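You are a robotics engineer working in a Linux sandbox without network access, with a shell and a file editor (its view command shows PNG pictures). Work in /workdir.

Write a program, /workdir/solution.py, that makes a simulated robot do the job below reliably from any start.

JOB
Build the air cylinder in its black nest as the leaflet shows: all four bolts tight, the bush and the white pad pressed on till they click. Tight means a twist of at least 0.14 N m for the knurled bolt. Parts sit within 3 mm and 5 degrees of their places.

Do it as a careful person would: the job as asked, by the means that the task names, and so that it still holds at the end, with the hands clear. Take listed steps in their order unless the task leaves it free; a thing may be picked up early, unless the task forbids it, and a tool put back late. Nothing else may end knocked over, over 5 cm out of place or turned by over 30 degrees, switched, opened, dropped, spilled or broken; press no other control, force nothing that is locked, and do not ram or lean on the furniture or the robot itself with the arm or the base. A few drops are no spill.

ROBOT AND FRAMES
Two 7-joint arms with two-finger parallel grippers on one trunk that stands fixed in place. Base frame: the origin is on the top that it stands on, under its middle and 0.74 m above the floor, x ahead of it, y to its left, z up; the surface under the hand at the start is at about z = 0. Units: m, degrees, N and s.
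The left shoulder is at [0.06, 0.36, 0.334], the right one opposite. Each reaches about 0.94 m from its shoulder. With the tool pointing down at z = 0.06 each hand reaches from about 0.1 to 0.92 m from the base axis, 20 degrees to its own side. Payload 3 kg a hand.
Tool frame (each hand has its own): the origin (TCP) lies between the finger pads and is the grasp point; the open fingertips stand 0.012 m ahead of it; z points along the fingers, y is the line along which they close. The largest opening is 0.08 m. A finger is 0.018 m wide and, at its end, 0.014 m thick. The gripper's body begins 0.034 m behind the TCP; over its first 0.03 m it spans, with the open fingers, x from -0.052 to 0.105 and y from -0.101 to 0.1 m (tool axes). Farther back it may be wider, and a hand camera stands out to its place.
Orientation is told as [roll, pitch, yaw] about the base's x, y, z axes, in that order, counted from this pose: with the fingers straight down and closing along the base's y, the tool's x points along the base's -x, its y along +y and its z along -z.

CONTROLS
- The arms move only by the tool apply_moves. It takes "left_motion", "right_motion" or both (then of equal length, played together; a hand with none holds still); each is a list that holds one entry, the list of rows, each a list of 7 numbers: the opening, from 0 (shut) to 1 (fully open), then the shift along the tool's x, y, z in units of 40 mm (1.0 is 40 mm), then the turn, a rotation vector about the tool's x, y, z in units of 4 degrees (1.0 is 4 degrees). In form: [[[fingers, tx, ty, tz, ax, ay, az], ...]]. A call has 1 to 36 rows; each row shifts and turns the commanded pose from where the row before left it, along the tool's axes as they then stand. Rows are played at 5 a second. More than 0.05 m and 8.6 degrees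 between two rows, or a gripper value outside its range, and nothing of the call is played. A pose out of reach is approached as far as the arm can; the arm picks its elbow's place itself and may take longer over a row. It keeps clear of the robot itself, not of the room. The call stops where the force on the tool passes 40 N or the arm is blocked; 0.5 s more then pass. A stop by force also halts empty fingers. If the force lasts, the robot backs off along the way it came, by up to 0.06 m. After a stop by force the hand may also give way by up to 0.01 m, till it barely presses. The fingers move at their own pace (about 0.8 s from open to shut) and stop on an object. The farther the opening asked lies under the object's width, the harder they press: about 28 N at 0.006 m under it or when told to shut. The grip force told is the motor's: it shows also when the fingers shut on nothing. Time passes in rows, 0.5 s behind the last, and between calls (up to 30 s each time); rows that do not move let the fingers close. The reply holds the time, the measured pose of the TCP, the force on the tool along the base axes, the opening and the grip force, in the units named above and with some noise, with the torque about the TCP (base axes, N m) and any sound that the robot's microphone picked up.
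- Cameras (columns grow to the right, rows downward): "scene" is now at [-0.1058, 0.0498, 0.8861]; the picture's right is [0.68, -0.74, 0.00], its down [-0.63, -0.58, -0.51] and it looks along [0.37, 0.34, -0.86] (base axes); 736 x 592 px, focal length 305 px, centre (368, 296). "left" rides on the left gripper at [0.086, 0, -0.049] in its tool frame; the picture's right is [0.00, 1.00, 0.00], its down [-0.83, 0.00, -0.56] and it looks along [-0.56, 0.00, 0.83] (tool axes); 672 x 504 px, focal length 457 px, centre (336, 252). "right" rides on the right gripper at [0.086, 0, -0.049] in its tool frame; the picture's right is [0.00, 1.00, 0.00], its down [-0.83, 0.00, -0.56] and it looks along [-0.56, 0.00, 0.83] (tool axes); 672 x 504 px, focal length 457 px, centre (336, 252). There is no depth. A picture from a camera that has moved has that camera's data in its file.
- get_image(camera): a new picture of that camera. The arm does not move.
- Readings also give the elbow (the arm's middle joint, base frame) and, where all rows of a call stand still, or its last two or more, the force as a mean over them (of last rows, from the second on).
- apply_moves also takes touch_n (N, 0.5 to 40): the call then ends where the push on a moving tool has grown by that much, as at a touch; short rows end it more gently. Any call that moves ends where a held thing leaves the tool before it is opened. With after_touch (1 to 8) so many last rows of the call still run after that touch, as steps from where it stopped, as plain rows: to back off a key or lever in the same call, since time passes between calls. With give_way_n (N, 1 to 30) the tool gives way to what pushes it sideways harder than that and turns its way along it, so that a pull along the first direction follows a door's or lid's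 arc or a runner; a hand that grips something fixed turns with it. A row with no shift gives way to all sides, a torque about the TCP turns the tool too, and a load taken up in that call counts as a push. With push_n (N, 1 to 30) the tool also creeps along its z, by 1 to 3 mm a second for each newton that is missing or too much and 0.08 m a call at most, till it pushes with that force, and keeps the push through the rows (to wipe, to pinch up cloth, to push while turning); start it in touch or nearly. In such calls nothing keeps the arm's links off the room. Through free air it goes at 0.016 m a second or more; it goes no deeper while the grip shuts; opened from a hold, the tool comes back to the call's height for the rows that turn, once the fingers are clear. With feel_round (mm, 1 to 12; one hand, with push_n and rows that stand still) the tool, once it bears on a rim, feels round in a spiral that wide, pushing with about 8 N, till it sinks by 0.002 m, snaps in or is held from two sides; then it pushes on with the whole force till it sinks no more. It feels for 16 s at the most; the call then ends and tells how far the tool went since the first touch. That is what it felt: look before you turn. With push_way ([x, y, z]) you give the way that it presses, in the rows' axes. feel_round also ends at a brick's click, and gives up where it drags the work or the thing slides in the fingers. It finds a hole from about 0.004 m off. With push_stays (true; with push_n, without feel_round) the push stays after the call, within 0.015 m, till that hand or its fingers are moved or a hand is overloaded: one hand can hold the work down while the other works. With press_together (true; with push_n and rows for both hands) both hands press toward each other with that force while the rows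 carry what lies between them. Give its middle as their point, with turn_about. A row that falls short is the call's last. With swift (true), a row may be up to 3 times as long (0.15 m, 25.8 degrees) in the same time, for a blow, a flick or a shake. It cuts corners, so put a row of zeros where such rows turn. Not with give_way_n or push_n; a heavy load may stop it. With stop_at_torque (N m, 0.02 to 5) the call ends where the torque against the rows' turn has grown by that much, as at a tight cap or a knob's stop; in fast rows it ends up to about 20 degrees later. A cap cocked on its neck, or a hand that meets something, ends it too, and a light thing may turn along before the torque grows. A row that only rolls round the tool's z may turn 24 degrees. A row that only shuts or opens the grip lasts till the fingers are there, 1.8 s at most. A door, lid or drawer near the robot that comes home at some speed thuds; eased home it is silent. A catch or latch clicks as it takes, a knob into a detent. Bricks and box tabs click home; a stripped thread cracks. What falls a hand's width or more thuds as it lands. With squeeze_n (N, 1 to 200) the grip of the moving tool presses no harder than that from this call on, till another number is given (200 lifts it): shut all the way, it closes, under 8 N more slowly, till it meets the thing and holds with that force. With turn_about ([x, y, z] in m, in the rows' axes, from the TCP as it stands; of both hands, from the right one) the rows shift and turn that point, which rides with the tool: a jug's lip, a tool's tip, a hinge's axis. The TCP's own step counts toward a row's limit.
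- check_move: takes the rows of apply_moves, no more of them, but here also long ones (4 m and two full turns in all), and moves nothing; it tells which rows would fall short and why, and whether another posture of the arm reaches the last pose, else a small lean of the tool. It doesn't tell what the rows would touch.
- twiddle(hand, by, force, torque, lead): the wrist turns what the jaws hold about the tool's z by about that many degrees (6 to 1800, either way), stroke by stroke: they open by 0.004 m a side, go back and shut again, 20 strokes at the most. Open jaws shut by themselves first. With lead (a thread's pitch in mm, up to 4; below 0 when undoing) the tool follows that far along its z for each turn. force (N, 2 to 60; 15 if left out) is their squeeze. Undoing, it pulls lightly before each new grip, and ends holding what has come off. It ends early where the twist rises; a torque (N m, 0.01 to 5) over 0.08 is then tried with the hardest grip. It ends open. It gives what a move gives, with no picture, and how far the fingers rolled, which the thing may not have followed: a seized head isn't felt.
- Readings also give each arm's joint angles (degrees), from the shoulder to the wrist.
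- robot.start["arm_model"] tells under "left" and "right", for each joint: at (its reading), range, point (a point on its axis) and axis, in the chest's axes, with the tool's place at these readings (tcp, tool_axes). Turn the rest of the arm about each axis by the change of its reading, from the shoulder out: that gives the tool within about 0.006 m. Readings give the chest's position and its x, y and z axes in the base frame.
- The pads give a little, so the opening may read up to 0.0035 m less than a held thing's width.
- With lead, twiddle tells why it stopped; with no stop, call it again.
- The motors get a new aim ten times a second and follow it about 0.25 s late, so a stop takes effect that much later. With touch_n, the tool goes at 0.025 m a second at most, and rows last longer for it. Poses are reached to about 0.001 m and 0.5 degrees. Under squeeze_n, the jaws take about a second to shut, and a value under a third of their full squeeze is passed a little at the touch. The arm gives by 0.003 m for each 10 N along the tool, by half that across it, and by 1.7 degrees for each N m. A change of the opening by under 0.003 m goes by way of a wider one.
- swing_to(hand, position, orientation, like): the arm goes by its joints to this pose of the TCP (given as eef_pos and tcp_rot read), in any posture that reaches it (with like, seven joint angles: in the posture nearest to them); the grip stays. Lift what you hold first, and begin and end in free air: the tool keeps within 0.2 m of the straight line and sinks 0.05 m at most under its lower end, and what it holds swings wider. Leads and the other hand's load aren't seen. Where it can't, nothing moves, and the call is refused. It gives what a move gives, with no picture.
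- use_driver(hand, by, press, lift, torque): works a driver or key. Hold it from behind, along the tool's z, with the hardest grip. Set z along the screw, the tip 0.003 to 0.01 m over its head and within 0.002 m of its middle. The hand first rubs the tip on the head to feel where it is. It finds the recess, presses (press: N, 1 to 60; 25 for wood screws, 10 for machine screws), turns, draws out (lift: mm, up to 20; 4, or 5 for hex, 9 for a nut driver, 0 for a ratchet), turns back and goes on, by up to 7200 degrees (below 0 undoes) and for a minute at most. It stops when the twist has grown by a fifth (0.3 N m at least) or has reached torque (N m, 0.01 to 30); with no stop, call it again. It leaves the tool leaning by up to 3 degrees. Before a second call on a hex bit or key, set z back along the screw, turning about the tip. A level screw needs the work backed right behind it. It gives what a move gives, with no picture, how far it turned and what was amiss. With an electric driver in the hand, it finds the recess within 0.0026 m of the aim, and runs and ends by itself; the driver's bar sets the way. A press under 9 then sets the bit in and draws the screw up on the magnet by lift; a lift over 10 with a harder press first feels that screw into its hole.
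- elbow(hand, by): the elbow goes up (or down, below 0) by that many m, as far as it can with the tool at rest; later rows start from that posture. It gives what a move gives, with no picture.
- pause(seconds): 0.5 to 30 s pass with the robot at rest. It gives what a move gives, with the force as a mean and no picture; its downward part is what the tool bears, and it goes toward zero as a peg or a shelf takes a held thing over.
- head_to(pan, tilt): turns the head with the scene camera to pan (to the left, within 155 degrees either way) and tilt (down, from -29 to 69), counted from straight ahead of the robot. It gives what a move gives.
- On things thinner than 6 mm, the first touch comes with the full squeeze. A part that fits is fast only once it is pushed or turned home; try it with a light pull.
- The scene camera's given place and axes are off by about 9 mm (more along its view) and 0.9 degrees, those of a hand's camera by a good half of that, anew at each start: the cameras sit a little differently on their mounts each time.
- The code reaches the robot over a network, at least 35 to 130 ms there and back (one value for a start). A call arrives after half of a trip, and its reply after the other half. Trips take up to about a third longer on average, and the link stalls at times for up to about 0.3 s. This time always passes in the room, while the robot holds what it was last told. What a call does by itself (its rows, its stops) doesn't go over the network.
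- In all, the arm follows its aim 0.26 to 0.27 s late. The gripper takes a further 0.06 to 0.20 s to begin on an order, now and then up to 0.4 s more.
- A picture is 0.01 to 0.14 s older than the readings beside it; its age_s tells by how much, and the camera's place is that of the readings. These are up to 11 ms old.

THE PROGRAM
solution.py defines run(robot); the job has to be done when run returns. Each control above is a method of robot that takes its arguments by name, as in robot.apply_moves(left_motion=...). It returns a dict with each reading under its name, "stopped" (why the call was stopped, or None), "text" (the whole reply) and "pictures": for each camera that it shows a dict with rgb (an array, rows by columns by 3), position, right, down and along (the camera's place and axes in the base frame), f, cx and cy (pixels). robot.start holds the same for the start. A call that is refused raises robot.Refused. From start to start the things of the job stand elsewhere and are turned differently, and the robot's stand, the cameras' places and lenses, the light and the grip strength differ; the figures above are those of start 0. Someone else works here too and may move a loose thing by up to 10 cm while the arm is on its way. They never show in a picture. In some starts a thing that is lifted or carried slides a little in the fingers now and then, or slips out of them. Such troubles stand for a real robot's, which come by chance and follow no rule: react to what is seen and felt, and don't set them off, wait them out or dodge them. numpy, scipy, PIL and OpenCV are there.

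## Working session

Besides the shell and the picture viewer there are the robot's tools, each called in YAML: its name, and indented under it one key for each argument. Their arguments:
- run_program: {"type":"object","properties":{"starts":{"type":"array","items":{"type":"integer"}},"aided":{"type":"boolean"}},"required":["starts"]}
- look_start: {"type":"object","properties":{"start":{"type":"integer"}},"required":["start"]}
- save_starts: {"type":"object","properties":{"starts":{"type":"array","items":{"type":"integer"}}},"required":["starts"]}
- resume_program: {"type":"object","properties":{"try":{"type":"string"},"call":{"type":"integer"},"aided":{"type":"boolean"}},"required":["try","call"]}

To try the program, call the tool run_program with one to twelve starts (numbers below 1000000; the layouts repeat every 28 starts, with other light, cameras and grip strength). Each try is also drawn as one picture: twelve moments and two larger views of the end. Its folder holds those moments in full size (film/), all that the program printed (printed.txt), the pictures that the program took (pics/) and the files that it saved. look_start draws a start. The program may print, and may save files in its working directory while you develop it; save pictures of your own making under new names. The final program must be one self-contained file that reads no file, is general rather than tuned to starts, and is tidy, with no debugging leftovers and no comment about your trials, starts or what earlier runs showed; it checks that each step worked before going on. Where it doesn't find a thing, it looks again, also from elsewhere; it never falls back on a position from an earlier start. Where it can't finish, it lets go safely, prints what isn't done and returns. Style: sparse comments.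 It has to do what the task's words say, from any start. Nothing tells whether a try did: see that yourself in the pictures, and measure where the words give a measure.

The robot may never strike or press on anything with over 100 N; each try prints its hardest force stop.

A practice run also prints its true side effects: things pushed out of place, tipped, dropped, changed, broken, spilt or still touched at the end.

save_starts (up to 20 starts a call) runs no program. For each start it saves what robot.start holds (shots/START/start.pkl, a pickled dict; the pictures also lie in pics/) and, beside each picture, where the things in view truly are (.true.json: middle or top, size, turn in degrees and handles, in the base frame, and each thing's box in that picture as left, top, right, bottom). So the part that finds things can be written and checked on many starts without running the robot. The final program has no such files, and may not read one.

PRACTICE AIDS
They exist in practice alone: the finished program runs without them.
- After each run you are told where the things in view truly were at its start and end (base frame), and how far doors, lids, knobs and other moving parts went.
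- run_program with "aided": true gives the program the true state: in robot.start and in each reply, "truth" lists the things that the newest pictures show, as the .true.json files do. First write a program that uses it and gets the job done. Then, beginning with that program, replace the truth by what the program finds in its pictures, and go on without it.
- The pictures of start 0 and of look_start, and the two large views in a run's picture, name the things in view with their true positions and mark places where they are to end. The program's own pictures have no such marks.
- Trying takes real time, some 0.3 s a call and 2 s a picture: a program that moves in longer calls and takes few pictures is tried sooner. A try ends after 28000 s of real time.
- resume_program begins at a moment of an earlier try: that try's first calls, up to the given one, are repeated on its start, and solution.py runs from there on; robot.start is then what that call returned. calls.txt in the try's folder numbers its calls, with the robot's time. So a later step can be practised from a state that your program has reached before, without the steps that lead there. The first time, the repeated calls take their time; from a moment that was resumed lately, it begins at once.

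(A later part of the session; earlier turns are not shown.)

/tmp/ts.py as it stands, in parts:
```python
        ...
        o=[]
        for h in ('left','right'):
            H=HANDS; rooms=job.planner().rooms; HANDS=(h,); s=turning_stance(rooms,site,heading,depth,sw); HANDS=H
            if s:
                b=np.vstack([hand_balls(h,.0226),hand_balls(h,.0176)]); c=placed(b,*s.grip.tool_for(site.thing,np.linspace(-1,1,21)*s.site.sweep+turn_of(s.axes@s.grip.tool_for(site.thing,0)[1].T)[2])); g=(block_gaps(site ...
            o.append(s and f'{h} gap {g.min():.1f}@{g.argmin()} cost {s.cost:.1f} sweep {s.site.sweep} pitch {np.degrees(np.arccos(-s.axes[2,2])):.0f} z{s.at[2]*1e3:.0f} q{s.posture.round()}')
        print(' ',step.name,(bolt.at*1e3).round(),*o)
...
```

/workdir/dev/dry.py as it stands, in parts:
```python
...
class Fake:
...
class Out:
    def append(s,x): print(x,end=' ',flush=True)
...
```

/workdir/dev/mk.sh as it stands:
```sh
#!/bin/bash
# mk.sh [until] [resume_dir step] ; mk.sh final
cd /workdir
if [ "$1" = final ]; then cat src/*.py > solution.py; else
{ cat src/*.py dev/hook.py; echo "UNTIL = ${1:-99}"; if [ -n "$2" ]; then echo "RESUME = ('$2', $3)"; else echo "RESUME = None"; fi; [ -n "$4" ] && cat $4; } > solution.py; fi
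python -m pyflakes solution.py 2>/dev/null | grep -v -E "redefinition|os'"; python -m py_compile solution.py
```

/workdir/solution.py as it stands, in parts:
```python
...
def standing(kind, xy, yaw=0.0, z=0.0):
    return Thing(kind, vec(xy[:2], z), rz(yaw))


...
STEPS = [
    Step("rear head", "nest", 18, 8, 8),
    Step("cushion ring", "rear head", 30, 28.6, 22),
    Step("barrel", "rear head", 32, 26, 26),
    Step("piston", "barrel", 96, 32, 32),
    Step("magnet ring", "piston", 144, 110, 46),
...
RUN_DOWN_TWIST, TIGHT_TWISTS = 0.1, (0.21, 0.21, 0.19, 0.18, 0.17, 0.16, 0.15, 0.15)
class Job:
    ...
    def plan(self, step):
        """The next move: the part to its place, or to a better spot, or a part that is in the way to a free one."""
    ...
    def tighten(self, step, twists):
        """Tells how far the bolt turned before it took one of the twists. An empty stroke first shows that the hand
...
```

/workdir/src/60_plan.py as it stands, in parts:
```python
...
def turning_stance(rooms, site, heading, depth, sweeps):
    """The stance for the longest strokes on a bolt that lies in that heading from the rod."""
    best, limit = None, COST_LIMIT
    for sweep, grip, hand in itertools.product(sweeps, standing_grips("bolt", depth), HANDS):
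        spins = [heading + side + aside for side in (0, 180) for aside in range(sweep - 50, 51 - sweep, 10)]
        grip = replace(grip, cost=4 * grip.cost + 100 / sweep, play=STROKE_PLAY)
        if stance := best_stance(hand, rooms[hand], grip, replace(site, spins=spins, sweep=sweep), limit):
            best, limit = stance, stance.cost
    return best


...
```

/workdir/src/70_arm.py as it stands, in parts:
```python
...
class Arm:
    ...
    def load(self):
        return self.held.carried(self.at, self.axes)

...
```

```bash
cd /workdir; sed -i 's/cost=4 \* grip.cost + 100/cost=6 * grip.cost + 100/' src/60_plan.py; sed -i "s/for h in ('left','right'):/for h in ('left',):/; s/HANDS=(h,); //; s/f'{h} gap/f'{s.hand} gap/" /tmp/ts.py; (OMP_NUM_THREADS=1 timeout 100 python -u /tmp/ts.py 27 21 3 > /tmp/o1 &); time OMP_NUM_THREADS=1 timeout 100 python -u /tmp/ts.py 0 22 24 8; cat /tmp/o1; cat >> /tmp/st.py <<'E'
print('----')
for r in rows:
    if r[3]=='l' and r[4]<=12: print(r)
E
python /tmp/st.py | sed -n '/----/,$p' | uniq | cut -c1-120
```

```text
0 [0.33 0.47 0.  ] 0.03808574665539914 0.7960000000000004
  bolt 1 [351. 487.  24.] left gap 4.3@4 cost 7.3 sweep 50 pitch 0 z143 q[-91. -79.  77. 163.  74.  83. -29.]
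  bolt 2 [308. 444.  24.] right gap 4.9@20 cost 11.7 sweep 20 pitch 18 z145 q[ 47.  67.  50.  56. -53.  57.  16.]
  bolt 3 [351. 444.  24.] left gap 5.1@20 cost 9.0 sweep 50 pitch 0 z143 q[ -79.  -75.   75.  166.   72.   79. -110.]
  bolt 4 [308. 487.  24.] left gap 5.1@0 cost 12.8 sweep 50 pitch 0 z143 q[ -87.  -85.   75.  169.   74.   88. -122.]
  bolt 1 [351. 487.  18.] left gap 6.5@3 cost 9.3 sweep 20 pitch 18 z141 q[-24. -14.  -0. 157.   0.  55.   1.]
  bolt 2 [308. 444.  18.] right gap 4.3@20 cost 11.9 sweep 20 pitch 18 z141 q[ 47.  68.  50.  56. -53.  57.  16.]
  bolt 3 [351. 444.  18.] right gap 6.8@3 cost 10.9 sweep 20 pitch 24 z141 q[ 65.  65.   5.  44.  16.  56. -56.]
  bolt 4 [308. 487.  18.] left gap 5.5@4 cost 15.4 sweep 20 pitch 0 z139 q[ -88.  -89.   77.  169.   77.   92. -143.]
22 [0.33 0.46 0.  ] 0.11326203482056396 0.7940000000000004
  bolt 1 [351. 486.  24.] left gap 4.3@4 cost 7.3 sweep 50 pitch 0 z143 q[-91. -80.  77. 163.  74.  84. -29.]
  bolt 2 [308. 443.  24.] right gap 4.9@20 cost 11.7 sweep 20 pitch 18 z145 q[ 47.  67.  50.  56. -53.  57.  16.]
  bolt 3 [351. 443.  24.] left gap 5.1@0 cost 9.1 sweep 50 pitch 0 z143 q[ -79.  -76.   75.  166.   72.   80. -110.]
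  bolt 4 [308. 486.  24.] left gap 5.1@0 cost 12.9 sweep 50 pitch 0 z143 q[ -87.  -85.   75.  169.   75.   88. -122.]
  bolt 1 [351. 486.  18.] left gap 6.5@3 cost 9.3 sweep 20 pitch 18 z141 q[-24. -14.   0. 157.   1.  55.   1.]
  bolt 2 [308. 443.  18.] right gap 4.3@20 cost 11.9 sweep 20 pitch 18 z141 q[ 47.  68.  51.  56. -53.  57.  16.]
  bolt 3 [351. 443.  18.] right gap 6.8@3 cost 10.9 sweep 20 pitch 24 z141 q[ 65.  65.   5.  44.  16.  56. -56.]
  bolt 4 [308. 486.  18.] left gap 5.5@4 cost 15.5 sweep 20 pitch 0 z139 q[ -88.  -90.   77.  169.   77.   92. -143.]
24 [0.33 0.37 0.  ] -0.001018286591592275 0.6960000000000003
  bolt 1 [351. 387.  24.] right gap 4.0@20 cost 5.9 sweep 40 pitch 6 z144 q[  68.   56.    3.   55.   -7.   64. -143.]
  bolt 2 [308. 344.  24.] right gap 4.3@4 cost 4.1 sweep 50 pitch 0 z143 q[72. 45. -1. 73.  1. 62. 25.]
  bolt 3 [351. 344.  24.] right gap 5.1@20 cost 2.9 sweep 50 pitch 0 z143 q[ 68.  49.  -1.  67.   1.  65. -68.]
  bolt 4 [308. 387.  24.] right gap 5.1@20 cost 3.6 sweep 50 pitch 0 z143 q[ 60.  59.  24.  52. -21.  73. -56.]
  bolt 1 [351. 387.  18.] right gap 6.0@0 cost 7.4 sweep 20 pitch 6 z140 q[  70.   55.   -1.   57.   -2.   62. -155.]
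  bolt 2 [308. 344.  18.] right gap 5.5@20 cost 6.0 sweep 20 pitch 0 z139 q[  64.   46.    9.   74.   -7.   61. -161.]
  bolt 3 [351. 344.  18.] right gap 5.1@20 cost 5.6 sweep 20 pitch 0 z139 q[ 68.  49.  -1.  67.   1.  64. -98.]
  bolt 4 [308. 387.  18.] right gap 5.5@4 cost 6.2 sweep 20 pitch 0 z139 q[ 63.  58.  17.  52. -15.  71. -38.]
8 [0.33 0.22 0.  ] -0.11231620878824043 0.5460000000000002
  bolt 1 [351. 237.  24.] right gap 4.3@15 cost 3.4 sweep 40 pitch 0 z143 q[ 62.  29.   2. 100.  -1.  51.  10.]
  bolt 2 [308. 194.  24.] right gap 4.3@15 cost 3.5 sweep 40 pitch 0 z143 q[ 69.  20.  -3. 114.   2.  45.  10.]
  bolt 3 [351. 194.  24.] right gap 5.1@0 cost 3.0 sweep 50 pitch 0 z143 q[ 66.  23.  -4. 110.   2.  47. -74.]
  bolt 4 [308. 237.  24.] right gap 5.1@0 cost 2.9 sweep 50 pitch 0 z143 q[ 69.  26.  -2. 105.   1.  49. -68.]
  bolt 1 [351. 237.  18.] right gap 5.1@0 cost 5.3 sweep 20 pitch 0 z139 q[  64.   30.   -0.  100.    0.   50. -131.]
  bolt 2 [308. 194.  18.] right gap 5.5@0 cost 5.3 sweep 20 pitch 0 z139 q[  66.   21.   -0.  114.    0.   45. -149.]
  bolt 3 [351. 194.  18.] right gap 5.1@20 cost 5.6 sweep 20 pitch 0 z139 q[  66.   24.   -4.  110.    2.   47. -104.]
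  bolt 4 [308. 237.  18.] right gap 5.1@20 cost 5.6 sweep 20 pitch 0 z139 q[ 69.  27.  -1. 105.   1.  48. -98.]
27 [0.33 0.46 0.  ] 0.024402465296095195 0.7940000000000004
  bolt 1 [351. 486.  24.] left gap 4.3@16 cost 7.2 sweep 50 pitch 0 z143 q[-91. -79.  77. 163.  74.  83. -29.]
  bolt 2 [308. 443.  24.] right gap 4.9@20 cost 11.7 sweep 20 pitch 18 z145 q[ 47.  67.  51.  56. -53.  57.  16.]
  bolt 3 [351. 443.  24.] left gap 5.1@20 cost 9.0 sweep 50 pitch 0 z143 q[ -79.  -75.   75.  166.   72.   79. -110.]
  bolt 4 [308. 486.  24.] left gap 5.1@20 cost 12.8 sweep 50 pitch 0 z143 q[ -87.  -85.   75.  169.   74.   88. -122.]
  bolt 1 [351. 486.  18.] left gap 6.5@3 cost 9.3 sweep 20 pitch 18 z141 q[-24. -14.   0. 157.   1.  55.   1.]
  bolt 2 [308. 443.  18.] right gap 4.3@20 cost 11.8 sweep 20 pitch 18 z141 q[ 47.  68.  51.  56. -53.  57.  16.]
  bolt 3 [351. 443.  18.] right gap 6.8@3 cost 10.9 sweep 20 pitch 24 z141 q[ 61.  65.  14.  44.   6.  56. -53.]
  bolt 4 [308. 486.  18.] left gap 5.5@4 cost 15.3 sweep 20 pitch 0 z139 q[ -88.  -89.   77.  169.   77.   92. -143.]
21 [0.33 0.46 0.  ] 0.04378861314689426 0.7940000000000004
  bolt 1 [351. 486.  24.] left gap 4.3@16 cost 7.3 sweep 50 pitch 0 z143 q[-91. -79.  77. 163.  74.  83. -29.]
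  bolt 2 [308. 443.  24.] right gap 4.9@20 cost 11.7 sweep 20 pitch 18 z145 q[ 47.  67.  50.  56. -53.  57.  16.]
  bolt 3 [351. 443.  24.] left gap 5.1@0 cost 9.1 sweep 50 pitch 0 z143 q[ -79.  -75.   75.  166.   72.   79. -110.]
  bolt 4 [308. 486.  24.] left gap 5.1@0 cost 12.9 sweep 50 pitch 0 z143 q[ -87.  -85.   75.  170.   74.   88. -122.]
  bolt 1 [351. 486.  18.] left gap 6.5@3 cost 9.3 sweep 20 pitch 18 z141 q[-24. -14.  -0. 157.   0.  55.   1.]
  bolt 2 [308. 443.  18.] right gap 4.3@20 cost 11.9 sweep 20 pitch 18 z141 q[ 47.  68.  50.  56. -53.  56.  16.]
  bolt 3 [351. 443.  18.] right gap 6.8@3 cost 10.9 sweep 20 pitch 24 z141 q[ 65.  65.   5.  44.  16.  56. -56.]
  bolt 4 [308. 486.  18.] left gap 5.5@4 cost 15.5 sweep 20 pitch 0 z139 q[ -88.  -89.   77.  169.   77.   92. -143.]
3 [0.33 0.36 0.  ] 0.048304346950106894 0.7000000000000003
  bolt 1 [351. 386.  24.] right gap 4.3@0 cost 5.2 sweep 40 pitch 0 z143 q[70. 64. -2. 39.  2. 77. 13.]
  bolt 2 [308. 343.  24.] right gap 4.3@4 cost 4.1 sweep 50 pitch 0 z143 q[71. 45. -1. 74.  1. 61. 25.]
  bolt 3 [351. 343.  24.] right gap 5.1@0 cost 2.9 sweep 50 pitch 0 z143 q[ 68.  48.  -1.  67.   1.  64. -68.]
  bolt 4 [308. 386.  24.] right gap 5.1@0 cost 3.6 sweep 50 pitch 0 z143 q[ 59.  59.  24.  53. -21.  72. -56.]
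  bolt 1 [351. 386.  18.] right gap 5.5@0 cost 6.9 sweep 20 pitch 0 z139 q[  68.   64.    1.   40.   -1.   76. -146.]
  bolt 2 [308. 343.  18.] right gap 5.5@0 cost 6.0 sweep 20 pitch 0 z139 q[  63.   46.   11.   74.   -9.   61. -140.]
  bolt 3 [351. 343.  18.] right gap 5.1@20 cost 5.6 sweep 20 pitch 0 z139 q[ 68.  49.  -1.  67.   1.  64. -98.]
  bolt 4 [308. 386.  18.] right gap 5.5@4 cost 6.2 sweep 20 pitch 0 z139 q[ 63.  58.  17.  53. -15.  71. -38.]
----
('021_start112', 'tighten', 'bolt 1', 'l', 12, array([353., 488., 144.]), 29, 1)
('022_start112', 'tighten', 'bolt 1', 'l', 12, array([353., 488., 145.]), 35, 1)
('022_start112', 'tighten', 'bolt 3', 'l', 0, array([350., 443., 143.]), 21, 1)
('022_start112', 'tighten', 'bolt 4', 'l', 0, array([308., 486., 143.]), 21, 1)
('022_start112', 'tighten', 'bolt 1', 'l', 12, array([353., 488., 144.]), 1, 1)
('022_start112', 'tighten', 'bolt 3', 'l', 0, array([351., 443., 143.]), 2, 1)
('022_start112', 'tighten', 'bolt 4', 'l', 0, array([309., 487., 143.]), 2, 1)
('022_start112', 'tighten', 'bolt 1', 'l', 12, array([354., 488., 144.]), 1, 1)
('022_start112', 'tighten', 'bolt 3', 'l', 0, array([351., 445., 142.]), 1, 1)
('022_start112', 'tighten', 'bolt 4', 'l', 0, array([308., 487., 143.]), 1, 1)
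('024_start147', 'run_down', 'bolt 1', 'l', 12, array([352., 488., 144.]), 10, 0)
('024_start147', 'run_down', 'bolt 3', 'l', 0, array([351., 443., 143.]), 17, 0)
('024_start147', 'run_down', 'bolt 4', 'l', 0, array([308., 486., 143.]), 17, 0)
('024_start147', 'run_down', 'bolt 1', 'l', 12, array([352., 487., 144.]), 10, 0)
('024_start147', 'tighten', 'bolt 1', 'l', 12, array([353., 487., 140.]), 7, 0)
('024_start147', 'tighten', 'bolt 1', 'l', 12, array([353., 486., 140.]), 7, 0)
('024_start147', 'tighten', 'bolt 1', 'l', 12, array([353., 487., 140.]), 7, 0)
('024_start147', 'tighten', 'bolt 1', 'l', 12, array([353., 486., 140.]), 7, 0)
('024_start147', 'tighten', 'bolt 1', 'l', 12, array([352., 487., 140.]), 7, 0)
('024_start147', 'tighten', 'bolt 1', 'l', 12, array([353., 487., 141.]), 7, 0)
('024_start160', 'run_down', 'bolt 1', 'l', 12, array([352., 488., 145.]), 10, 0)
('024_start160', 'run_down', 'bolt 3', 'l', 0, array([352., 443., 143.]), 17, 0)
('024_start160', 'run_down', 'bolt 4', 'l', 0, array([308., 488., 144.]), 17, 0)
('024_start160', 'run_down', 'bolt 1', 'l', 12, array([353., 487., 144.]), 10, 0)
('024_start160', 'tighten', 'bolt 1', 'l', 12, array([352., 487., 141.]), 7, 0)
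('024_start160', 'tighten', 'bolt 1', 'l', 12, array([352., 487., 140.]), 7, 0)
('024_start160', 'tighten', 'bolt 1', 'l', 12, array([354., 487., 141.]), 7, 0)
('024_start160', 'tighten', 'bolt 1', 'l', 12, array([352., 487., 140.]), 7, 0)
('024_start160', 'tighten', 'bolt 1', 'l', 12, array([352., 486., 140.]), 7, 0)
('024_start160', 'tighten', 'bolt 1', 'l', 12, array([352., 486., 139.]), 7, 0)
('031_start272', 'run_down', 'bolt 4', 'l', 0, array([309., 487., 144.]), 10, 1)
('031_start273', 'run_down', 'bolt 4', 'l', 0, array([308., 487., 143.]), 11, 1)
('031_start274', 'run_down', 'bolt 4', 'l', 0, array([308., 487., 143.]), 10, 1)
real	1m16.684s
user	1m8.574s
sys	0m7.718s
```

```bash
cd /workdir; (OMP_NUM_THREADS=1 timeout 150 python -u dev/dry.py 1 25 > /tmp/dry_a.txt 2>&1 &) ; OMP_NUM_THREADS=1 timeout 150 python -u dev/dry.py 20 5 > /tmp/dry_b.txt 2>&1; cat /tmp/dry_a.txt /tmp/dry_b.txt; cat > /tmp/fk.py <<'E'
exec(open('/workdir/dev/dry.py').read().split('for n in map')[0])
f=Fake(); job=Job(f); arm=job.arms['left']; arm.opening=.0226; plan=[]
def apply_moves(left_motion,**k):
    r=np.array(left_motion[0]); st='stop_at_torque' in k and plan and plan.pop(0)
    if 'stop_at_torque' in k: print(len(r),r[0].round(2),k['swift'],k['stop_at_torque'],st)
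    return dict(stopped='x' if st else None)
f.apply_moves=apply_moves
job.reach_bolt=lambda *a:(arm,standing('bolt',arm.at),20)
plan[:]=[0,0,1]; print(job.tighten(STEPS[8],TIGHT_TWISTS))
for fn,p in (partial(job.tighten,STEPS[8],TIGHT_TWISTS[5:]),[1]),(partial(job.tighten,STEPS[8],TIGHT_TWISTS[5:]),[]),*[(partial(job.run_down,STEPS[8]),[0,1,1,1])]*3:
    plan[:]=p
    try: print(fn())
    except Trouble as e: print(e,len(arm.shunned))
E
python /tmp/fk.py; dev/mk.sh final; awk 'length>120' solution.py
```

```text
1 [rear l:2/1(17,0)] l-6:1/4(12,48) l12:4/2(14,54) r-24:2/1(3,0) l-24:1/1(3,0) l36:2/1(5,0) l-24:2/1(5,1) l30:1/2(5,0) l-24:1/1(9,0) l18:1/1(7,0) r-18:1/1(5,0) l18:1/1(5,0) l24:1/1(5,0) l-18:5/2(10,57) r24:1/2(9,0) swings 235 cpu 65 14
25 r-24:2/3(5,0) r12:1/1(7,0) r:0/0(8,0) r:1/0(4,0) l30:2/1(5,1) l48:2/2(6,0) r12:1/2(5,0) r-12:1/1(4,0) r:0/0(8,0) r:0/0(6,0) r:0/0(4,0) r:0/0(7,0) r-6:2/1(11,0) r:1/0(7,0) swings 154 cpu 20 5
20 l6:1/3(13,1) l12:5/2(19,26) l-24:2/1(15,97) l24:2/1(5,0) l12A:5/2(9,0) l24:1/1(4,0) l48:3/2(6,1) r-24:1/1(5,0) l18:1/1(7,0) r-18:1/1(6,0) r-24:1/1(3,0) l24:1/1(6,0) r-24:2/1(7,0) l12:2/3(8,0) swings 232 cpu 67 13
5 [rear r-6:2/1(7,0)] r6:1/1(7,0) rA:6/0(11,0) r:0/0(2,0) r:0/0(4,0) l-24:2/1(5,0) l24:1/1(6,0) r12:1/2(5,0) r-18:1/1(6,0) r:0/0(6,0) r:0/0(4,0) r:0/0(4,0) r:0/0(8,0) r:1/0(7,0) r:0/0(9,0) swings 158 cpu 34 5
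5 [ 0.28  0.   -0.    0.    0.68 -0.    1.88] False 0.1 0
16 [ 0.    0.   -0.    0.    0.21 -0.    0.59] False 0.21 0
16 [ 0.    0.   -0.    0.    0.21 -0.    0.59] False 0.21 1
60.0
5 [ 0.28  0.   -0.    0.    0.68 -0.    1.88] False 0.1 1
the left arm cannot get where it should 1
5 [ 0.28  0.   -0.    0.    0.68 -0.    1.88] False 0.1 []
16 [ 0.    0.   -0.    0.    0.21 -0.    0.59] False 0.16 []
16 [ 0.    0.   -0.    0.    0.21 -0.    0.59] False 0.15 []
16 [ 0.    0.   -0.    0.    0.21 -0.    0.59] False 0.15 []
the bolt 1 does not get tight 1
16 [ 0.    0.   -0.    0.    1.71 -0.    4.7 ] True 0.1 0
16 [ 0.    0.   -0.    0.    1.71 -0.    4.7 ] True 0.1 1
2 [ 0.    0.   -0.    0.    1.71 -0.    4.7 ] True 0.1 1
2 [ 0.    0.   -0.    0.    1.71 -0.    4.7 ] True 0.1 1
the left arm cannot get where it should 2
2 [ 0.    0.   -0.    0.    1.71 -0.    4.7 ] True 0.1 0
2 [ 0.    0.   -0.    0.    1.71 -0.    4.7 ] True 0.1 1
2 [ 0.    0.   -0.    0.    1.71 -0.    4.7 ] True 0.1 1
2 [ 0.    0.   -0.    0.    1.71 -0.    4.7 ] True 0.1 1
the left arm cannot get where it should 3
2 [ 0.    0.   -0.    0.    1.71 -0.    4.7 ] True 0.1 0
2 [ 0.    0.   -0.    0.    1.71 -0.    4.7 ] True 0.1 1
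None
```

```bash
cd /workdir; cp solution.py data/final_v3.py; cp -r src data/src_035; cat src/*.py | cmp - solution.py && echo final
```

```text
final
```

run_program:
  starts: [300,301,302,303,304,305,306,307,308,309,310,311]

```text
start 300: the program ran to its end; ended at 2354 s after 1536 calls; force stops 0; side effects: none; picture: runs/035_start300/film.png
truly, at the start (base frame, m): rear head middle [0.362, 0.61, 0.012], turned -67.0 degrees; cushion ring middle [0.282, 0.323, 0.005], turned 174.0 degrees; piston middle [0.403, 0.702, 0.056], turned -103.0 degrees; magnet ring middle [0.451, 0.381, 0.005], turned 178.0 degrees; return spring middle [0.42, 0.531, 0.02], turned 93.0 degrees; wiper ring middle [0.271, 0.235, 0.005], turned 70.0 degrees; clamp pad middle [0.434, 0.455, 0.011], turned -21.0 degrees; knurled bolt middle [0.4, 0.359, 0.067], turned 90.0 degrees; knurled bolt middle [0.4, 0.313, 0.067], turned 90.0 degrees; knurled bolt middle [0.4, 0.268, 0.067], turned 90.0 degrees; knurled bolt middle [0.401, 0.222, 0.067], turned 90.0 degrees; leaflet middle [0.584, -0.21, 0.133], turned -90.0 degrees; spark guard middle [0.36, 0.093, 0.029], turned -86.0 degrees; leaflet middle [0.592, 0.507, 0.133], turned -89.0 degrees; end stop middle [0.3, 0.075, 0.018], turned 90.0 degrees; bolt block middle [0.4, 0.29, 0.028], turned -90.0 degrees
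truly, at the end (base frame, m): rear head middle [0.322, 0.465, 0.02], turned -91.0 degrees; cylinder barrel middle [0.33, 0.465, 0.061], turned -28.0 degrees; front head middle [0.33, 0.465, 0.101], turned -91.0 degrees; wiper ring middle [0.33, 0.465, 0.126], turned -22.0 degrees; guide bush middle [0.33, 0.465, 0.111], turned -142.0 degrees; clamp pad middle [0.33, 0.465, 0.143], turned -13.0 degrees; knurled bolt middle [0.309, 0.487, 0.079], turned 88.0 degrees; knurled bolt middle [0.308, 0.444, 0.079], turned 55.0 degrees; knurled bolt middle [0.351, 0.443, 0.079], turned 78.0 degrees; knurled bolt middle [0.352, 0.486, 0.079], turned 151.0 degrees
the rear head has left the fingers
the bush has left the fingers
the bolt has left the fingers
the wiper ring has left the fingers

start 301: the program ran to its end; ended at 2244 s after 1418 calls; force stops 0; side effects: none; picture: runs/035_start301/film.png
truly, at the start (base frame, m): rear head middle [0.185, 0.549, 0.012], turned -65.0 degrees; cushion ring middle [0.245, 0.399, 0.005], turned 171.0 degrees; cylinder barrel middle [0.482, 0.219, 0.035], turned -104.0 degrees; piston middle [0.215, 0.687, 0.056], turned -137.0 degrees; magnet ring middle [0.306, 0.628, 0.005], turned -8.0 degrees; return spring middle [0.36, 0.615, 0.02], turned 58.0 degrees; front head middle [0.438, 0.566, 0.011], turned -170.0 degrees; wiper ring middle [0.225, 0.465, 0.005], turned -90.0 degrees; guide bush middle [0.296, 0.312, 0.011], turned -83.0 degrees; clamp pad middle [0.274, 0.206, 0.011], turned 169.0 degrees; knurled bolt middle [0.407, 0.343, 0.067], turned 85.0 degrees; knurled bolt middle [0.402, 0.297, 0.067], turned 85.0 degrees; knurled bolt middle [0.398, 0.252, 0.067], turned 85.0 degrees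; knurled bolt middle [0.394, 0.207, 0.067], turned 85.0 degrees; spark guard middle [0.36, 0.093, 0.029], turned -86.0 degrees; bolt block middle [0.4, 0.274, 0.028], turned -95.0 degrees
truly, at the end (base frame, m): rear head middle [0.322, 0.465, 0.02], turned -90.0 degrees; cylinder barrel middle [0.33, 0.465, 0.061], turned -13.0 degrees; piston middle [0.33, 0.465, 0.088], turned -84.0 degrees; front head middle [0.33, 0.465, 0.101], turned -1.0 degrees; wiper ring middle [0.33, 0.465, 0.126], turned 162.0 degrees; guide bush middle [0.33, 0.465, 0.111], turned -39.0 degrees; clamp pad middle [0.33, 0.465, 0.143], turned 64.0 degrees; knurled bolt middle [0.309, 0.487, 0.079], turned 96.0 degrees; knurled bolt middle [0.351, 0.443, 0.079], turned 46.0 degrees; knurled bolt middle [0.308, 0.444, 0.079], turned -148.0 degrees; knurled bolt middle [0.352, 0.486, 0.079], turned 149.0 degrees

start 302: the program ran to its end; ended at 2026 s after 1257 calls; force stops 0; side effects: none; picture: runs/035_start302/film.png
truly, at the start (base frame, m): rear head middle [0.438, 0.434, 0.012], turned -32.0 degrees; cushion ring middle [0.401, 0.73, 0.005], turned 179.0 degrees; piston middle [0.258, 0.706, 0.056], turned -132.0 degrees; return spring middle [0.398, 0.599, 0.02], turned 154.0 degrees; front head middle [0.308, 0.625, 0.011], turned -125.0 degrees; wiper ring middle [0.322, 0.292, 0.005], turned 12.0 degrees; guide bush middle [0.351, 0.369, 0.011], turned 13.0 degrees; clamp pad middle [0.393, 0.536, 0.011], turned 27.0 degrees; knurled bolt middle [0.407, 0.319, 0.067], turned 100.0 degrees; knurled bolt middle [0.414, 0.274, 0.067], turned 100.0 degrees; knurled bolt middle [0.422, 0.229, 0.067], turned 100.0 degrees; knurled bolt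 middle [0.431, 0.185, 0.067], turned 100.0 degrees; leaflet middle [0.584, -0.21, 0.133], turned -90.0 degrees; spark guard middle [0.36, 0.093, 0.029], turned -86.0 degrees; bolt block middle [0.418, 0.251, 0.028], turned -80.0 degrees; leaflet middle [0.594, 0.505, 0.133], turned -90.0 degrees
truly, at the end (base frame, m): rear head middle [0.322, 0.465, 0.02], turned -91.0 degrees; cylinder barrel middle [0.33, 0.465, 0.061], turned -89.0 degrees; front head middle [0.33, 0.465, 0.101], turned 179.0 degrees; wiper ring middle [0.33, 0.465, 0.126], turned 63.0 degrees; guide bush middle [0.33, 0.465, 0.111], turned -9.0 degrees; clamp pad middle [0.33, 0.465, 0.143], turned 2.0 degrees; knurled bolt middle [0.351, 0.443, 0.079], turned 88.0 degrees; knurled bolt middle [0.308, 0.444, 0.079], turned 81.0 degrees; knurled bolt middle [0.352, 0.486, 0.079], turned 140.0 degrees; knurled bolt middle [0.309, 0.487, 0.079], turned 125.0 degrees
the magnet ring is no longer where it was

start 303: the program ran to its end; ended at 2231 s after 1407 calls; force stops 1, the hardest at 40 N; side effects: none; picture: runs/035_start303/film.png
truly, at the start (base frame, m): rear head middle [0.296, 0.515, 0.012], turned -38.0 degrees; cylinder barrel middle [0.308, 0.646, 0.035], turned 92.0 degrees; piston middle [0.414, 0.637, 0.056], turned 21.0 degrees; magnet ring middle [0.203, 0.289, 0.005], turned 145.0 degrees; front head middle [0.414, 0.491, 0.011], turned -136.0 degrees; wiper ring middle [0.426, 0.342, 0.005], turned -166.0 degrees; guide bush middle [0.406, 0.108, 0.011], turned -127.0 degrees; clamp pad middle [0.204, 0.216, 0.011], turned -40.0 degrees; knurled bolt middle [0.31, 0.266, 0.067], turned 97.0 degrees; knurled bolt middle [0.315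, 0.22, 0.067], turned 97.0 degrees; knurled bolt middle [0.32, 0.176, 0.067], turned 97.0 degrees; knurled bolt middle [0.326, 0.131, 0.067], turned 97.0 degrees; spark guard middle [0.36, -0.007, 0.029], turned -86.0 degrees; leaflet middle [0.581, 0.402, 0.133], turned -89.0 degrees; end stop middle [0.3, -0.025, 0.018], turned 90.0 degrees; leaflet middle [0.584, -0.31, 0.133], turned -90.0 degrees
truly, at the end (base frame, m): rear head middle [0.322, 0.365, 0.02], turned -89.0 degrees; cylinder barrel middle [0.33, 0.365, 0.061], turned -57.0 degrees; piston middle [0.33, 0.365, 0.088], turned 32.0 degrees; front head middle [0.33, 0.365, 0.101], turned 90.0 degrees; wiper ring middle [0.331, 0.365, 0.126], turned -93.0 degrees; guide bush middle [0.33, 0.365, 0.111], turned 53.0 degrees; clamp pad middle [0.33, 0.365, 0.143], turned -25.0 degrees; knurled bolt middle [0.308, 0.386, 0.079], turned 102.0 degrees; knurled bolt middle [0.352, 0.344, 0.079], turned 66.0 degrees; knurled bolt middle [0.351, 0.387, 0.079], turned 53.0 degrees; knurled bolt middle [0.309, 0.343, 0.079], turned -72.0 degrees
the barrel has left the fingers
the fingers did not get the barrel
the barrel is no longer where it was
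the piston has left the fingers
the spring has slid in the fingers
the bolt 3 is not seen in its place

start 304: the program ran to its end; ended at 1851 s after 1139 calls; force stops 0; side effects: none; picture: runs/035_start304/film.png
truly, at the start (base frame, m): rear head middle [0.214, 0.321, 0.012], turned -176.0 degrees; cushion ring middle [0.248, 0.183, 0.005], turned -3.0 degrees; piston middle [0.351, 0.578, 0.056], turned 174.0 degrees; front head middle [0.356, 0.483, 0.011], turned 8.0 degrees; clamp pad middle [0.457, 0.414, 0.011], turned 38.0 degrees; knurled bolt middle [0.378, 0.229, 0.067], turned 106.0 degrees; knurled bolt middle [0.39, 0.185, 0.067], turned 106.0 degrees; knurled bolt middle [0.403, 0.142, 0.067], turned 106.0 degrees; knurled bolt middle [0.417, 0.099, 0.067], turned 106.0 degrees; leaflet middle [0.584, -0.31, 0.133], turned -90.0 degrees; leaflet middle [0.594, 0.405, 0.133], turned -90.0 degrees; thumb nut middle [0.355, -0.398, 0.01], turned 90.0 degrees
truly, at the end (base frame, m): rear head middle [0.323, 0.365, 0.02], turned -90.0 degrees; cylinder barrel middle [0.33, 0.365, 0.061], turned 166.0 degrees; front head middle [0.33, 0.365, 0.101], turned 0.0 degrees; wiper ring middle [0.331, 0.365, 0.126], turned 38.0 degrees; guide bush middle [0.33, 0.365, 0.111], turned -44.0 degrees; clamp pad middle [0.331, 0.365, 0.143], turned -89.0 degrees; knurled bolt middle [0.309, 0.387, 0.079], turned 143.0 degrees; knurled bolt middle [0.352, 0.344, 0.079], turned 75.0 degrees; knurled bolt middle [0.309, 0.344, 0.079], turned -164.0 degrees; knurled bolt middle [0.352, 0.387, 0.079], turned 79.0 degrees

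start 305: the program ran to its end; ended at 1639 s after 1047 calls; force stops 0; side effects: none; picture: runs/035_start305/film.png
truly, at the start (base frame, m): cushion ring middle [0.438, 0.355, 0.005], turned 147.0 degrees; cylinder barrel middle [0.402, 0.166, 0.035], turned 88.0 degrees; piston middle [0.245, 0.251, 0.056], turned 180.0 degrees; magnet ring middle [0.35, 0.516, 0.005], turned 55.0 degrees; return spring middle [0.286, 0.51, 0.02], turned 148.0 degrees; front head middle [0.187, 0.139, 0.011], turned 177.0 degrees; wiper ring middle [0.465, 0.074, 0.005], turned 62.0 degrees; guide bush middle [0.386, 0.328, 0.011], turned -62.0 degrees; clamp pad middle [0.525, 0.023, 0.011], turned 49.0 degrees; knurled bolt middle [0.325, 0.099, 0.067], turned 124.0 degrees; knurled bolt middle [0.35, 0.06, 0.067], turned 124.0 degrees; knurled bolt middle [0.376, 0.023, 0.067], turned 124.0 degrees; knurled bolt middle [0.402, -0.014, 0.067], turned 124.0 degrees; bolt block middle [0.363, 0.042, 0.028], turned -56.0 degrees; leaflet middle [0.594, 0.305, 0.133], turned -90.0 degrees; spark guard middle [0.36, -0.107, 0.029], turned -86.0 degrees
truly, at the end (base frame, m): rear head middle [0.322, 0.265, 0.02], turned -90.0 degrees; cylinder barrel middle [0.329, 0.264, 0.061], turned -78.0 degrees; piston middle [0.329, 0.264, 0.088], turned 142.0 degrees; magnet ring middle [0.329, 0.264, 0.051], turned 88.0 degrees; return spring middle [0.327, 0.266, 0.075], turned 150.0 degrees; front head middle [0.33, 0.264, 0.101], turned -90.0 degrees; guide bush middle [0.33, 0.264, 0.111], turned -161.0 degrees; clamp pad middle [0.329, 0.264, 0.143], turned 49.0 degrees; knurled bolt middle [0.308, 0.243, 0.079], turned 16.0 degrees; knurled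 bolt middle [0.351, 0.243, 0.079], turned 125.0 degrees; knurled bolt middle [0.351, 0.286, 0.079], turned -34.0 degrees; knurled bolt middle [0.308, 0.286, 0.079], turned -156.0 degrees

start 306: the program ran to its end; ended at 1694 s after 1102 calls; force stops 0; side effects: none; picture: runs/035_start306/film.png
truly, at the start (base frame, m): rear head middle [0.326, 0.404, 0.012], turned 180.0 degrees; cushion ring middle [0.217, 0.247, 0.005], turned 92.0 degrees; cylinder barrel middle [0.414, 0.418, 0.035], turned -147.0 degrees; piston middle [0.238, 0.501, 0.056], turned 156.0 degrees; magnet ring middle [0.452, 0.221, 0.005], turned 9.0 degrees; return spring middle [0.418, 0.359, 0.02], turned -116.0 degrees; front head middle [0.086, 0.13, 0.011], turned -179.0 degrees; guide bush middle [0.393, -0.034, 0.011], turned 96.0 degrees; clamp pad middle [0.298, -0.095, 0.011], turned -18.0 degrees; knurled bolt middle [0.431, 0.16, 0.067], turned 64.0 degrees; knurled bolt middle [0.41, 0.119, 0.067], turned 64.0 degrees; knurled bolt middle [0.39, 0.078, 0.067], turned 64.0 degrees; knurled bolt middle [0.371, 0.037, 0.067], turned 64.0 degrees; leaflet middle [0.589, 0.226, 0.133], turned -91.0 degrees; bolt block middle [0.4, 0.099, 0.028], turned -116.0 degrees
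truly, at the end (base frame, m): rear head middle [0.322, 0.215, 0.02], turned -90.0 degrees; cushion ring middle [0.33, 0.215, 0.027], turned -38.0 degrees; cylinder barrel middle [0.33, 0.215, 0.061], turned 86.0 degrees; magnet ring middle [0.33, 0.216, 0.051], turned 112.0 degrees; return spring middle [0.33, 0.219, 0.075], turned -50.0 degrees; front head middle [0.33, 0.215, 0.101], turned -90.0 degrees; wiper ring middle [0.33, 0.215, 0.126], turned 168.0 degrees; guide bush middle [0.33, 0.215, 0.111], turned -23.0 degrees; clamp pad middle [0.33, 0.215, 0.143], turned -41.0 degrees; knurled bolt middle [0.308, 0.236, 0.079], turned 119.0 degrees; knurled bolt middle [0.352, 0.194, 0.079], turned 83.0 degrees; knurled bolt middle [0.309, 0.193, 0.079], turned -2.0 degrees; knurled bolt middle [0.351, 0.237, 0.079], turned 27.0 degrees
the cushion ring is no longer where it was

start 307: the program ran to its end; ended at 1555 s after 1018 calls; force stops 0; side effects: none; picture: runs/035_start307/film.png
truly, at the start (base frame, m): rear head middle [0.227, 0.677, 0.012], turned 29.0 degrees; cushion ring middle [0.395, 0.746, 0.005], turned -75.0 degrees; cylinder barrel middle [0.381, 0.588, 0.035], turned 111.0 degrees; piston middle [0.312, 0.74, 0.056], turned 157.0 degrees; magnet ring middle [0.23, 0.479, 0.005], turned 111.0 degrees; front head middle [0.424, 0.482, 0.011], turned 144.0 degrees; wiper ring middle [0.442, 0.192, 0.005], turned -98.0 degrees; guide bush middle [0.246, 0.221, 0.011], turned -131.0 degrees; clamp pad middle [0.148, 0.584, 0.011], turned -115.0 degrees; knurled bolt middle [0.361, 0.296, 0.067], turned 69.0 degrees; knurled bolt middle [0.345, 0.253, 0.067], turned 69.0 degrees; knurled bolt middle [0.329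, 0.211, 0.067], turned 69.0 degrees; knurled bolt middle [0.314, 0.168, 0.067], turned 69.0 degrees; spark guard middle [0.36, 0.093, 0.029], turned -86.0 degrees; end stop middle [0.3, 0.075, 0.018], turned 90.0 degrees; leaflet middle [0.584, -0.21, 0.133], turned -90.0 degrees
truly, at the end (base frame, m): rear head middle [0.322, 0.465, 0.02], turned -90.0 degrees; cylinder barrel middle [0.33, 0.465, 0.061], turned 97.0 degrees; front head middle [0.33, 0.465, 0.101], turned -180.0 degrees; knurled bolt middle [0.351, 0.444, 0.085], turned 92.0 degrees; knurled bolt middle [0.308, 0.443, 0.085], turned 92.0 degrees; knurled bolt middle [0.33, 0.212, 0.067], turned 66.0 degrees; knurled bolt middle [0.351, 0.487, 0.085], turned 169.0 degrees
the cushion ring is no longer where it was
the bolt has left the fingers
the bolt has left the fingers
the bolt is nowhere to be seen
Not done, as the bolt is nowhere to be seen: bolt 4, wiper ring, pad

start 308: the program ran to its end; ended at 2558 s after 1514 calls; force stops 1, the hardest at 40 N; side effects: none; picture: runs/035_start308/film.png
truly, at the start (base frame, m): cushion ring middle [0.42, 0.61, 0.005], turned 142.0 degrees; cylinder barrel middle [0.265, 0.58, 0.035], turned 174.0 degrees; piston middle [0.357, 0.616, 0.056], turned -27.0 degrees; return spring middle [0.358, 0.563, 0.02], turned -76.0 degrees; wiper ring middle [0.192, 0.305, 0.005], turned -6.0 degrees; guide bush middle [0.433, 0.4, 0.011], turned -18.0 degrees; clamp pad middle [0.269, 0.267, 0.011], turned -99.0 degrees; knurled bolt middle [0.358, 0.328, 0.067], turned 103.0 degrees; knurled bolt middle [0.368, 0.283, 0.067], turned 103.0 degrees; knurled bolt middle [0.378, 0.24, 0.067], turned 103.0 degrees;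 knurled bolt middle [0.389, 0.196, 0.067], turned 103.0 degrees; leaflet middle [0.587, 0.552, 0.133], turned -91.0 degrees; leaflet middle [0.584, -0.21, 0.133], turned -90.0 degrees; bolt block middle [0.373, 0.262, 0.028], turned -77.0 degrees; spark guard middle [0.36, 0.093, 0.029], turned -86.0 degrees
truly, at the end (base frame, m): rear head middle [0.322, 0.465, 0.02], turned -91.0 degrees; cylinder barrel middle [0.33, 0.465, 0.061], turned 160.0 degrees; piston middle [0.33, 0.465, 0.088], turned -42.0 degrees; front head middle [0.33, 0.465, 0.101], turned -1.0 degrees; wiper ring middle [0.33, 0.464, 0.126], turned -94.0 degrees; guide bush middle [0.33, 0.465, 0.111], turned -4.0 degrees; clamp pad middle [0.33, 0.465, 0.143], turned -77.0 degrees; knurled bolt middle [0.309, 0.487, 0.079], turned 104.0 degrees; knurled bolt middle [0.308, 0.444, 0.079], turned 68.0 degrees; knurled bolt middle [0.351, 0.443, 0.079], turned 92.0 degrees; knurled bolt middle [0.352, 0.486, 0.079], turned 137.0 degrees
the cushion ring does not go in
the bolt 3 does not get tight

start 309: the program ran to its end; ended at 2466 s after 1337 calls; force stops 0; side effects: none; picture: runs/035_start309/film.png
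truly, at the start (base frame, m): rear head middle [0.236, 0.728, 0.012], turned -114.0 degrees; cushion ring middle [0.21, 0.54, 0.005], turned -4.0 degrees; cylinder barrel middle [0.253, 0.377, 0.035], turned 100.0 degrees; piston middle [0.409, 0.472, 0.056], turned 145.0 degrees; magnet ring middle [0.158, 0.578, 0.005], turned -30.0 degrees; return spring middle [0.467, 0.5, 0.02], turned 68.0 degrees; front head middle [0.339, 0.606, 0.011], turned -167.0 degrees; wiper ring middle [0.11, 0.504, 0.005], turned 156.0 degrees; guide bush middle [0.48, 0.188, 0.011], turned -4.0 degrees; clamp pad middle [0.312, 0.35, 0.011], turned 23.0 degrees; knurled bolt middle [0.366, 0.352, 0.067], turned 99.0 degrees; knurled bolt middle [0.373, 0.306, 0.067], turned 99.0 degrees; knurled bolt middle [0.381, 0.262, 0.067], turned 99.0 degrees; knurled bolt middle [0.389, 0.217, 0.067], turned 99.0 degrees; leaflet middle [0.584, -0.21, 0.133], turned -90.0 degrees; spark guard middle [0.36, 0.093, 0.029], turned -86.0 degrees
truly, at the end (base frame, m): rear head middle [0.446, 0.386, 0.012], turned -104.0 degrees; cushion ring middle [0.21, 0.54, 0.005], turned -4.0 degrees; cylinder barrel middle [0.253, 0.377, 0.035], turned 100.0 degrees; piston middle [0.422, 0.525, 0.056], turned -61.0 degrees; magnet ring middle [0.158, 0.578, 0.005], turned -30.0 degrees; return spring middle [0.467, 0.5, 0.02], turned 68.0 degrees; front head middle [0.339, 0.606, 0.011], turned -167.0 degrees; guide bush middle [0.48, 0.188, 0.011], turned -4.0 degrees; clamp pad middle [0.312, 0.35, 0.011], turned 23.0 degrees; knurled bolt middle [0.363, 0.349, 0.067], turned 95.0 degrees; knurled bolt middle [0.371, 0.306, 0.067], turned 101.0 degrees; knurled bolt middle [0.38, 0.261,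 0.067], turned 101.0 degrees; knurled bolt middle [0.388, 0.217, 0.067], turned 101.0 degrees
the rear head has left the fingers
no arm gets at the rear head
no arm gets at the rear head
the rear head cannot be brought to its place
Not done, as the rear head cannot be brought to its place: rear head, cushion ring, barrel, piston, magnet ring, spring, front head, bush, bolt 1, bolt 2, bolt 3, bolt 4, wiper ring, pad

start 310: the program ran to its end; ended at 1993 s after 1241 calls; force stops 0; side effects: none; picture: runs/035_start310/film.png
truly, at the start (base frame, m): rear head middle [0.195, 0.287, 0.012], turned 168.0 degrees; cushion ring middle [0.296, 0.318, 0.005], turned 153.0 degrees; cylinder barrel middle [0.415, 0.682, 0.035], turned 105.0 degrees; return spring middle [0.456, 0.5, 0.02], turned 10.0 degrees; wiper ring middle [0.264, 0.22, 0.005], turned -3.0 degrees; guide bush middle [0.421, 0.403, 0.011], turned -36.0 degrees; clamp pad middle [0.339, 0.568, 0.011], turned 46.0 degrees; knurled bolt middle [0.391, 0.34, 0.067], turned 114.0 degrees; knurled bolt middle [0.41, 0.298, 0.067], turned 114.0 degrees; knurled bolt middle [0.428, 0.257, 0.067], turned 114.0 degrees; knurled bolt middle [0.448, 0.216, 0.067], turned 114.0 degrees; leaflet middle [0.598, 0.493, 0.133], turned -90.0 degrees; leaflet middle [0.584, -0.21, 0.133], turned -90.0 degrees; spark guard middle [0.36, 0.093, 0.029], turned -86.0 degrees; end stop middle [0.3, 0.075, 0.018], turned 90.0 degrees; bolt block middle [0.419, 0.278, 0.028], turned -66.0 degrees
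truly, at the end (base frame, m): rear head middle [0.322, 0.465, 0.02], turned -91.0 degrees; cylinder barrel middle [0.33, 0.465, 0.061], turned 143.0 degrees; front head middle [0.33, 0.465, 0.101], turned -91.0 degrees; wiper ring middle [0.33, 0.465, 0.126], turned -159.0 degrees; guide bush middle [0.33, 0.465, 0.111], turned -30.0 degrees; clamp pad middle [0.33, 0.464, 0.143], turned 39.0 degrees; knurled bolt middle [0.309, 0.487, 0.079], turned 111.0 degrees; knurled bolt middle [0.351, 0.443, 0.079], turned 119.0 degrees; knurled bolt middle [0.352, 0.486, 0.079], turned 160.0 degrees; knurled bolt middle [0.308, 0.444, 0.079], turned -58.0 degrees

start 311: the program ran to its end; ended at 1624 s after 1044 calls; force stops 0; side effects: none; picture: runs/035_start311/film.png
truly, at the start (base frame, m): rear head middle [0.382, 0.493, 0.012], turned 140.0 degrees; cushion ring middle [0.425, 0.604, 0.005], turned 62.0 degrees; cylinder barrel middle [0.225, 0.644, 0.035], turned 165.0 degrees; magnet ring middle [0.49, 0.607, 0.005], turned -172.0 degrees; return spring middle [0.284, 0.529, 0.02], turned 138.0 degrees; front head middle [0.251, 0.249, 0.011], turned -73.0 degrees; wiper ring middle [0.161, 0.229, 0.005], turned -22.0 degrees; guide bush middle [0.085, 0.228, 0.011], turned -25.0 degrees; clamp pad middle [0.277, 0.139, 0.011], turned -75.0 degrees; knurled bolt middle [0.397, 0.202, 0.067], turned 77.0 degrees; knurled bolt middle [0.386, 0.157, 0.067], turned 77.0 degrees; knurled bolt middle [0.376, 0.113, 0.067], turned 77.0 degrees; knurled bolt middle [0.366, 0.069, 0.067], turned 77.0 degrees; leaflet middle [0.574, 0.347, 0.133], turned -89.0 degrees; bolt block middle [0.381, 0.135, 0.028], turned -103.0 degrees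; spark guard middle [0.36, -0.007, 0.029], turned -86.0 degrees
truly, at the end (base frame, m): rear head middle [0.322, 0.365, 0.02], turned -89.0 degrees; cylinder barrel middle [0.33, 0.365, 0.061], turned -89.0 degrees; piston middle [0.33, 0.365, 0.088], turned -66.0 degrees; front head middle [0.33, 0.365, 0.101], turned -180.0 degrees; wiper ring middle [0.33, 0.365, 0.126], turned -30.0 degrees; guide bush middle [0.33, 0.365, 0.111], turned -40.0 degrees; clamp pad middle [0.33, 0.365, 0.143], turned -60.0 degrees; knurled bolt middle [0.351, 0.344, 0.079], turned 86.0 degrees; knurled bolt middle [0.308, 0.343, 0.079], turned 125.0 degrees; knurled bolt middle [0.351, 0.387, 0.079], turned 77.0 degrees; knurled bolt middle [0.308, 0.386, 0.079], turned -13.0 degrees
the bolt 1 is not seen in its place
```

```bash
cd /workdir; sed -n '/^def sighting/,/^def [a-r,t-z]/p' src/50_find.py; sed -n '/^def is_gone/,/^$/p' src/50_find.py; python - <<'E'
import glob,json,numpy as np,cv2
J=sorted(glob.glob('runs/035_start307/pics/*.json'),key=lambda s:int(s.split('/')[-1].split('_')[0]))
J=J[-62:-26]
ims=[]
for f in J:
    j=json.load(open(f)); print(f.split('/')[-1][:-5],np.round(j['position'],2),end='; ')
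    im=cv2.resize(np.uint8(255*(cv2.imread(f[:-4]+'png')/255)**.7),(224,168)); cv2.putText(im,f.split('/')[-1][:-5],(3,12),0,.45,(0,255,255),1); ims.append(im)
cv2.imwrite('/tmp/a.png',np.vstack([np.hstack(ims[i:i+6]) for i in range(0,36,6)]))
E
```

```text
def sighting(kind, views, centre, reach, room, others, seats):
    """The likeliest pose of a part near a place, with the contrast of its edges."""
    xs, ys = centre[:2, None] + (-reach, reach)
    upright = candidates(kind, views, xs, ys, room.leaflets, others)
    found = [(thing, 1.0) for _, thing in upright] + list(fallen_candidates(kind, views, xs, ys, room, others))
    found = [(thing, weight) for thing, weight in found
             if not thing.clashes(others) and block_gaps(ARM_FEET, thing.middle).min() > -5 * MM]
    found += [(fit(seat, views, level(3 * MM), others)[0], 1.2) for seat in seats]
    if not found:
        return None, 0.0
    best = max(found, key=lambda pair: evidence(pair[0], views, others)[0] * pair[1])[0]
    return settled(best), evidence(best, views, others)[1]


def is_gone(thing, view, others):
def is_gone(thing, view, others):
    """Whether the view shows bare wood where the thing should be."""
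    reach = thing.shape.radius
    face = grid((-reach, reach), (-reach, reach), reach / 8, LOOKS[thing.kind][1] * MM)
    points = thing.at + face[thing.shape.holds(face)] @ thing.axes.T
    shown = view.shows(points)
    for other in others:
        shown[shown] = ~other.hides(points[shown], view.eye)
    return (shown.mean() > 0.7 and view.sample(view.colour("wood"), view.project(points[shown])).mean() > 0.7
            and fit(thing, [view], level(1.5 * MM), others)[1] < 0.22)

667_left [0.44 0.1  0.3 ]; 674_left [0.29 0.23 0.27]; 678_left [0.29 0.23 0.23]; 684_left [0.29 0.23 0.27]; 694_left [0.29 0.46 0.37]; 698_left [0.29 0.46 0.32]; 708_left [0.29 0.46 0.37]; 721_right [0.31 0.16 0.22]; 725_right [0.31 0.16 0.17]; 731_right [0.31 0.16 0.22]; 738_right [0.31 0.35 0.32]; 742_right [0.31 0.34 0.26]; 753_right [0.31 0.34 0.32]; 767_left [0.3  0.31 0.27]; 771_left [0.3  0.31 0.23]; 777_left [0.3  0.31 0.27]; 783_left [0.29 0.43 0.38]; 787_left [0.29 0.43 0.32]; 794_left [0.29 0.43 0.22]; 802_left [0.29 0.42 0.37]; 806_left [0.28 0.25 0.28]; 810_left [0.28 0.25 0.23]; 820_left [0.33 0.21 0.33]; 823_left [0.38 0.31 0.31]; 836_right [0.33 0.07 0.3 ]; 841_right [0.29 0.39 0.31]; 846_right [0.39 0.44 0.29]; 850_right [0.39 0.33 0.29]; 854_right [0.42 0.14 0.33]; 860_right [ 0.42 -0.01  0.3 ]; 865_right [0.29 0.06 0.3 ]; 869_right [0.2  0.14 0.33]; 874_right [0.3  0.19 0.31]; 881_right [0.13 0.01 0.3 ]; 887_right [0.42 0.4  0.33]; 892_right [0.36 0.3  0.31]; 
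```

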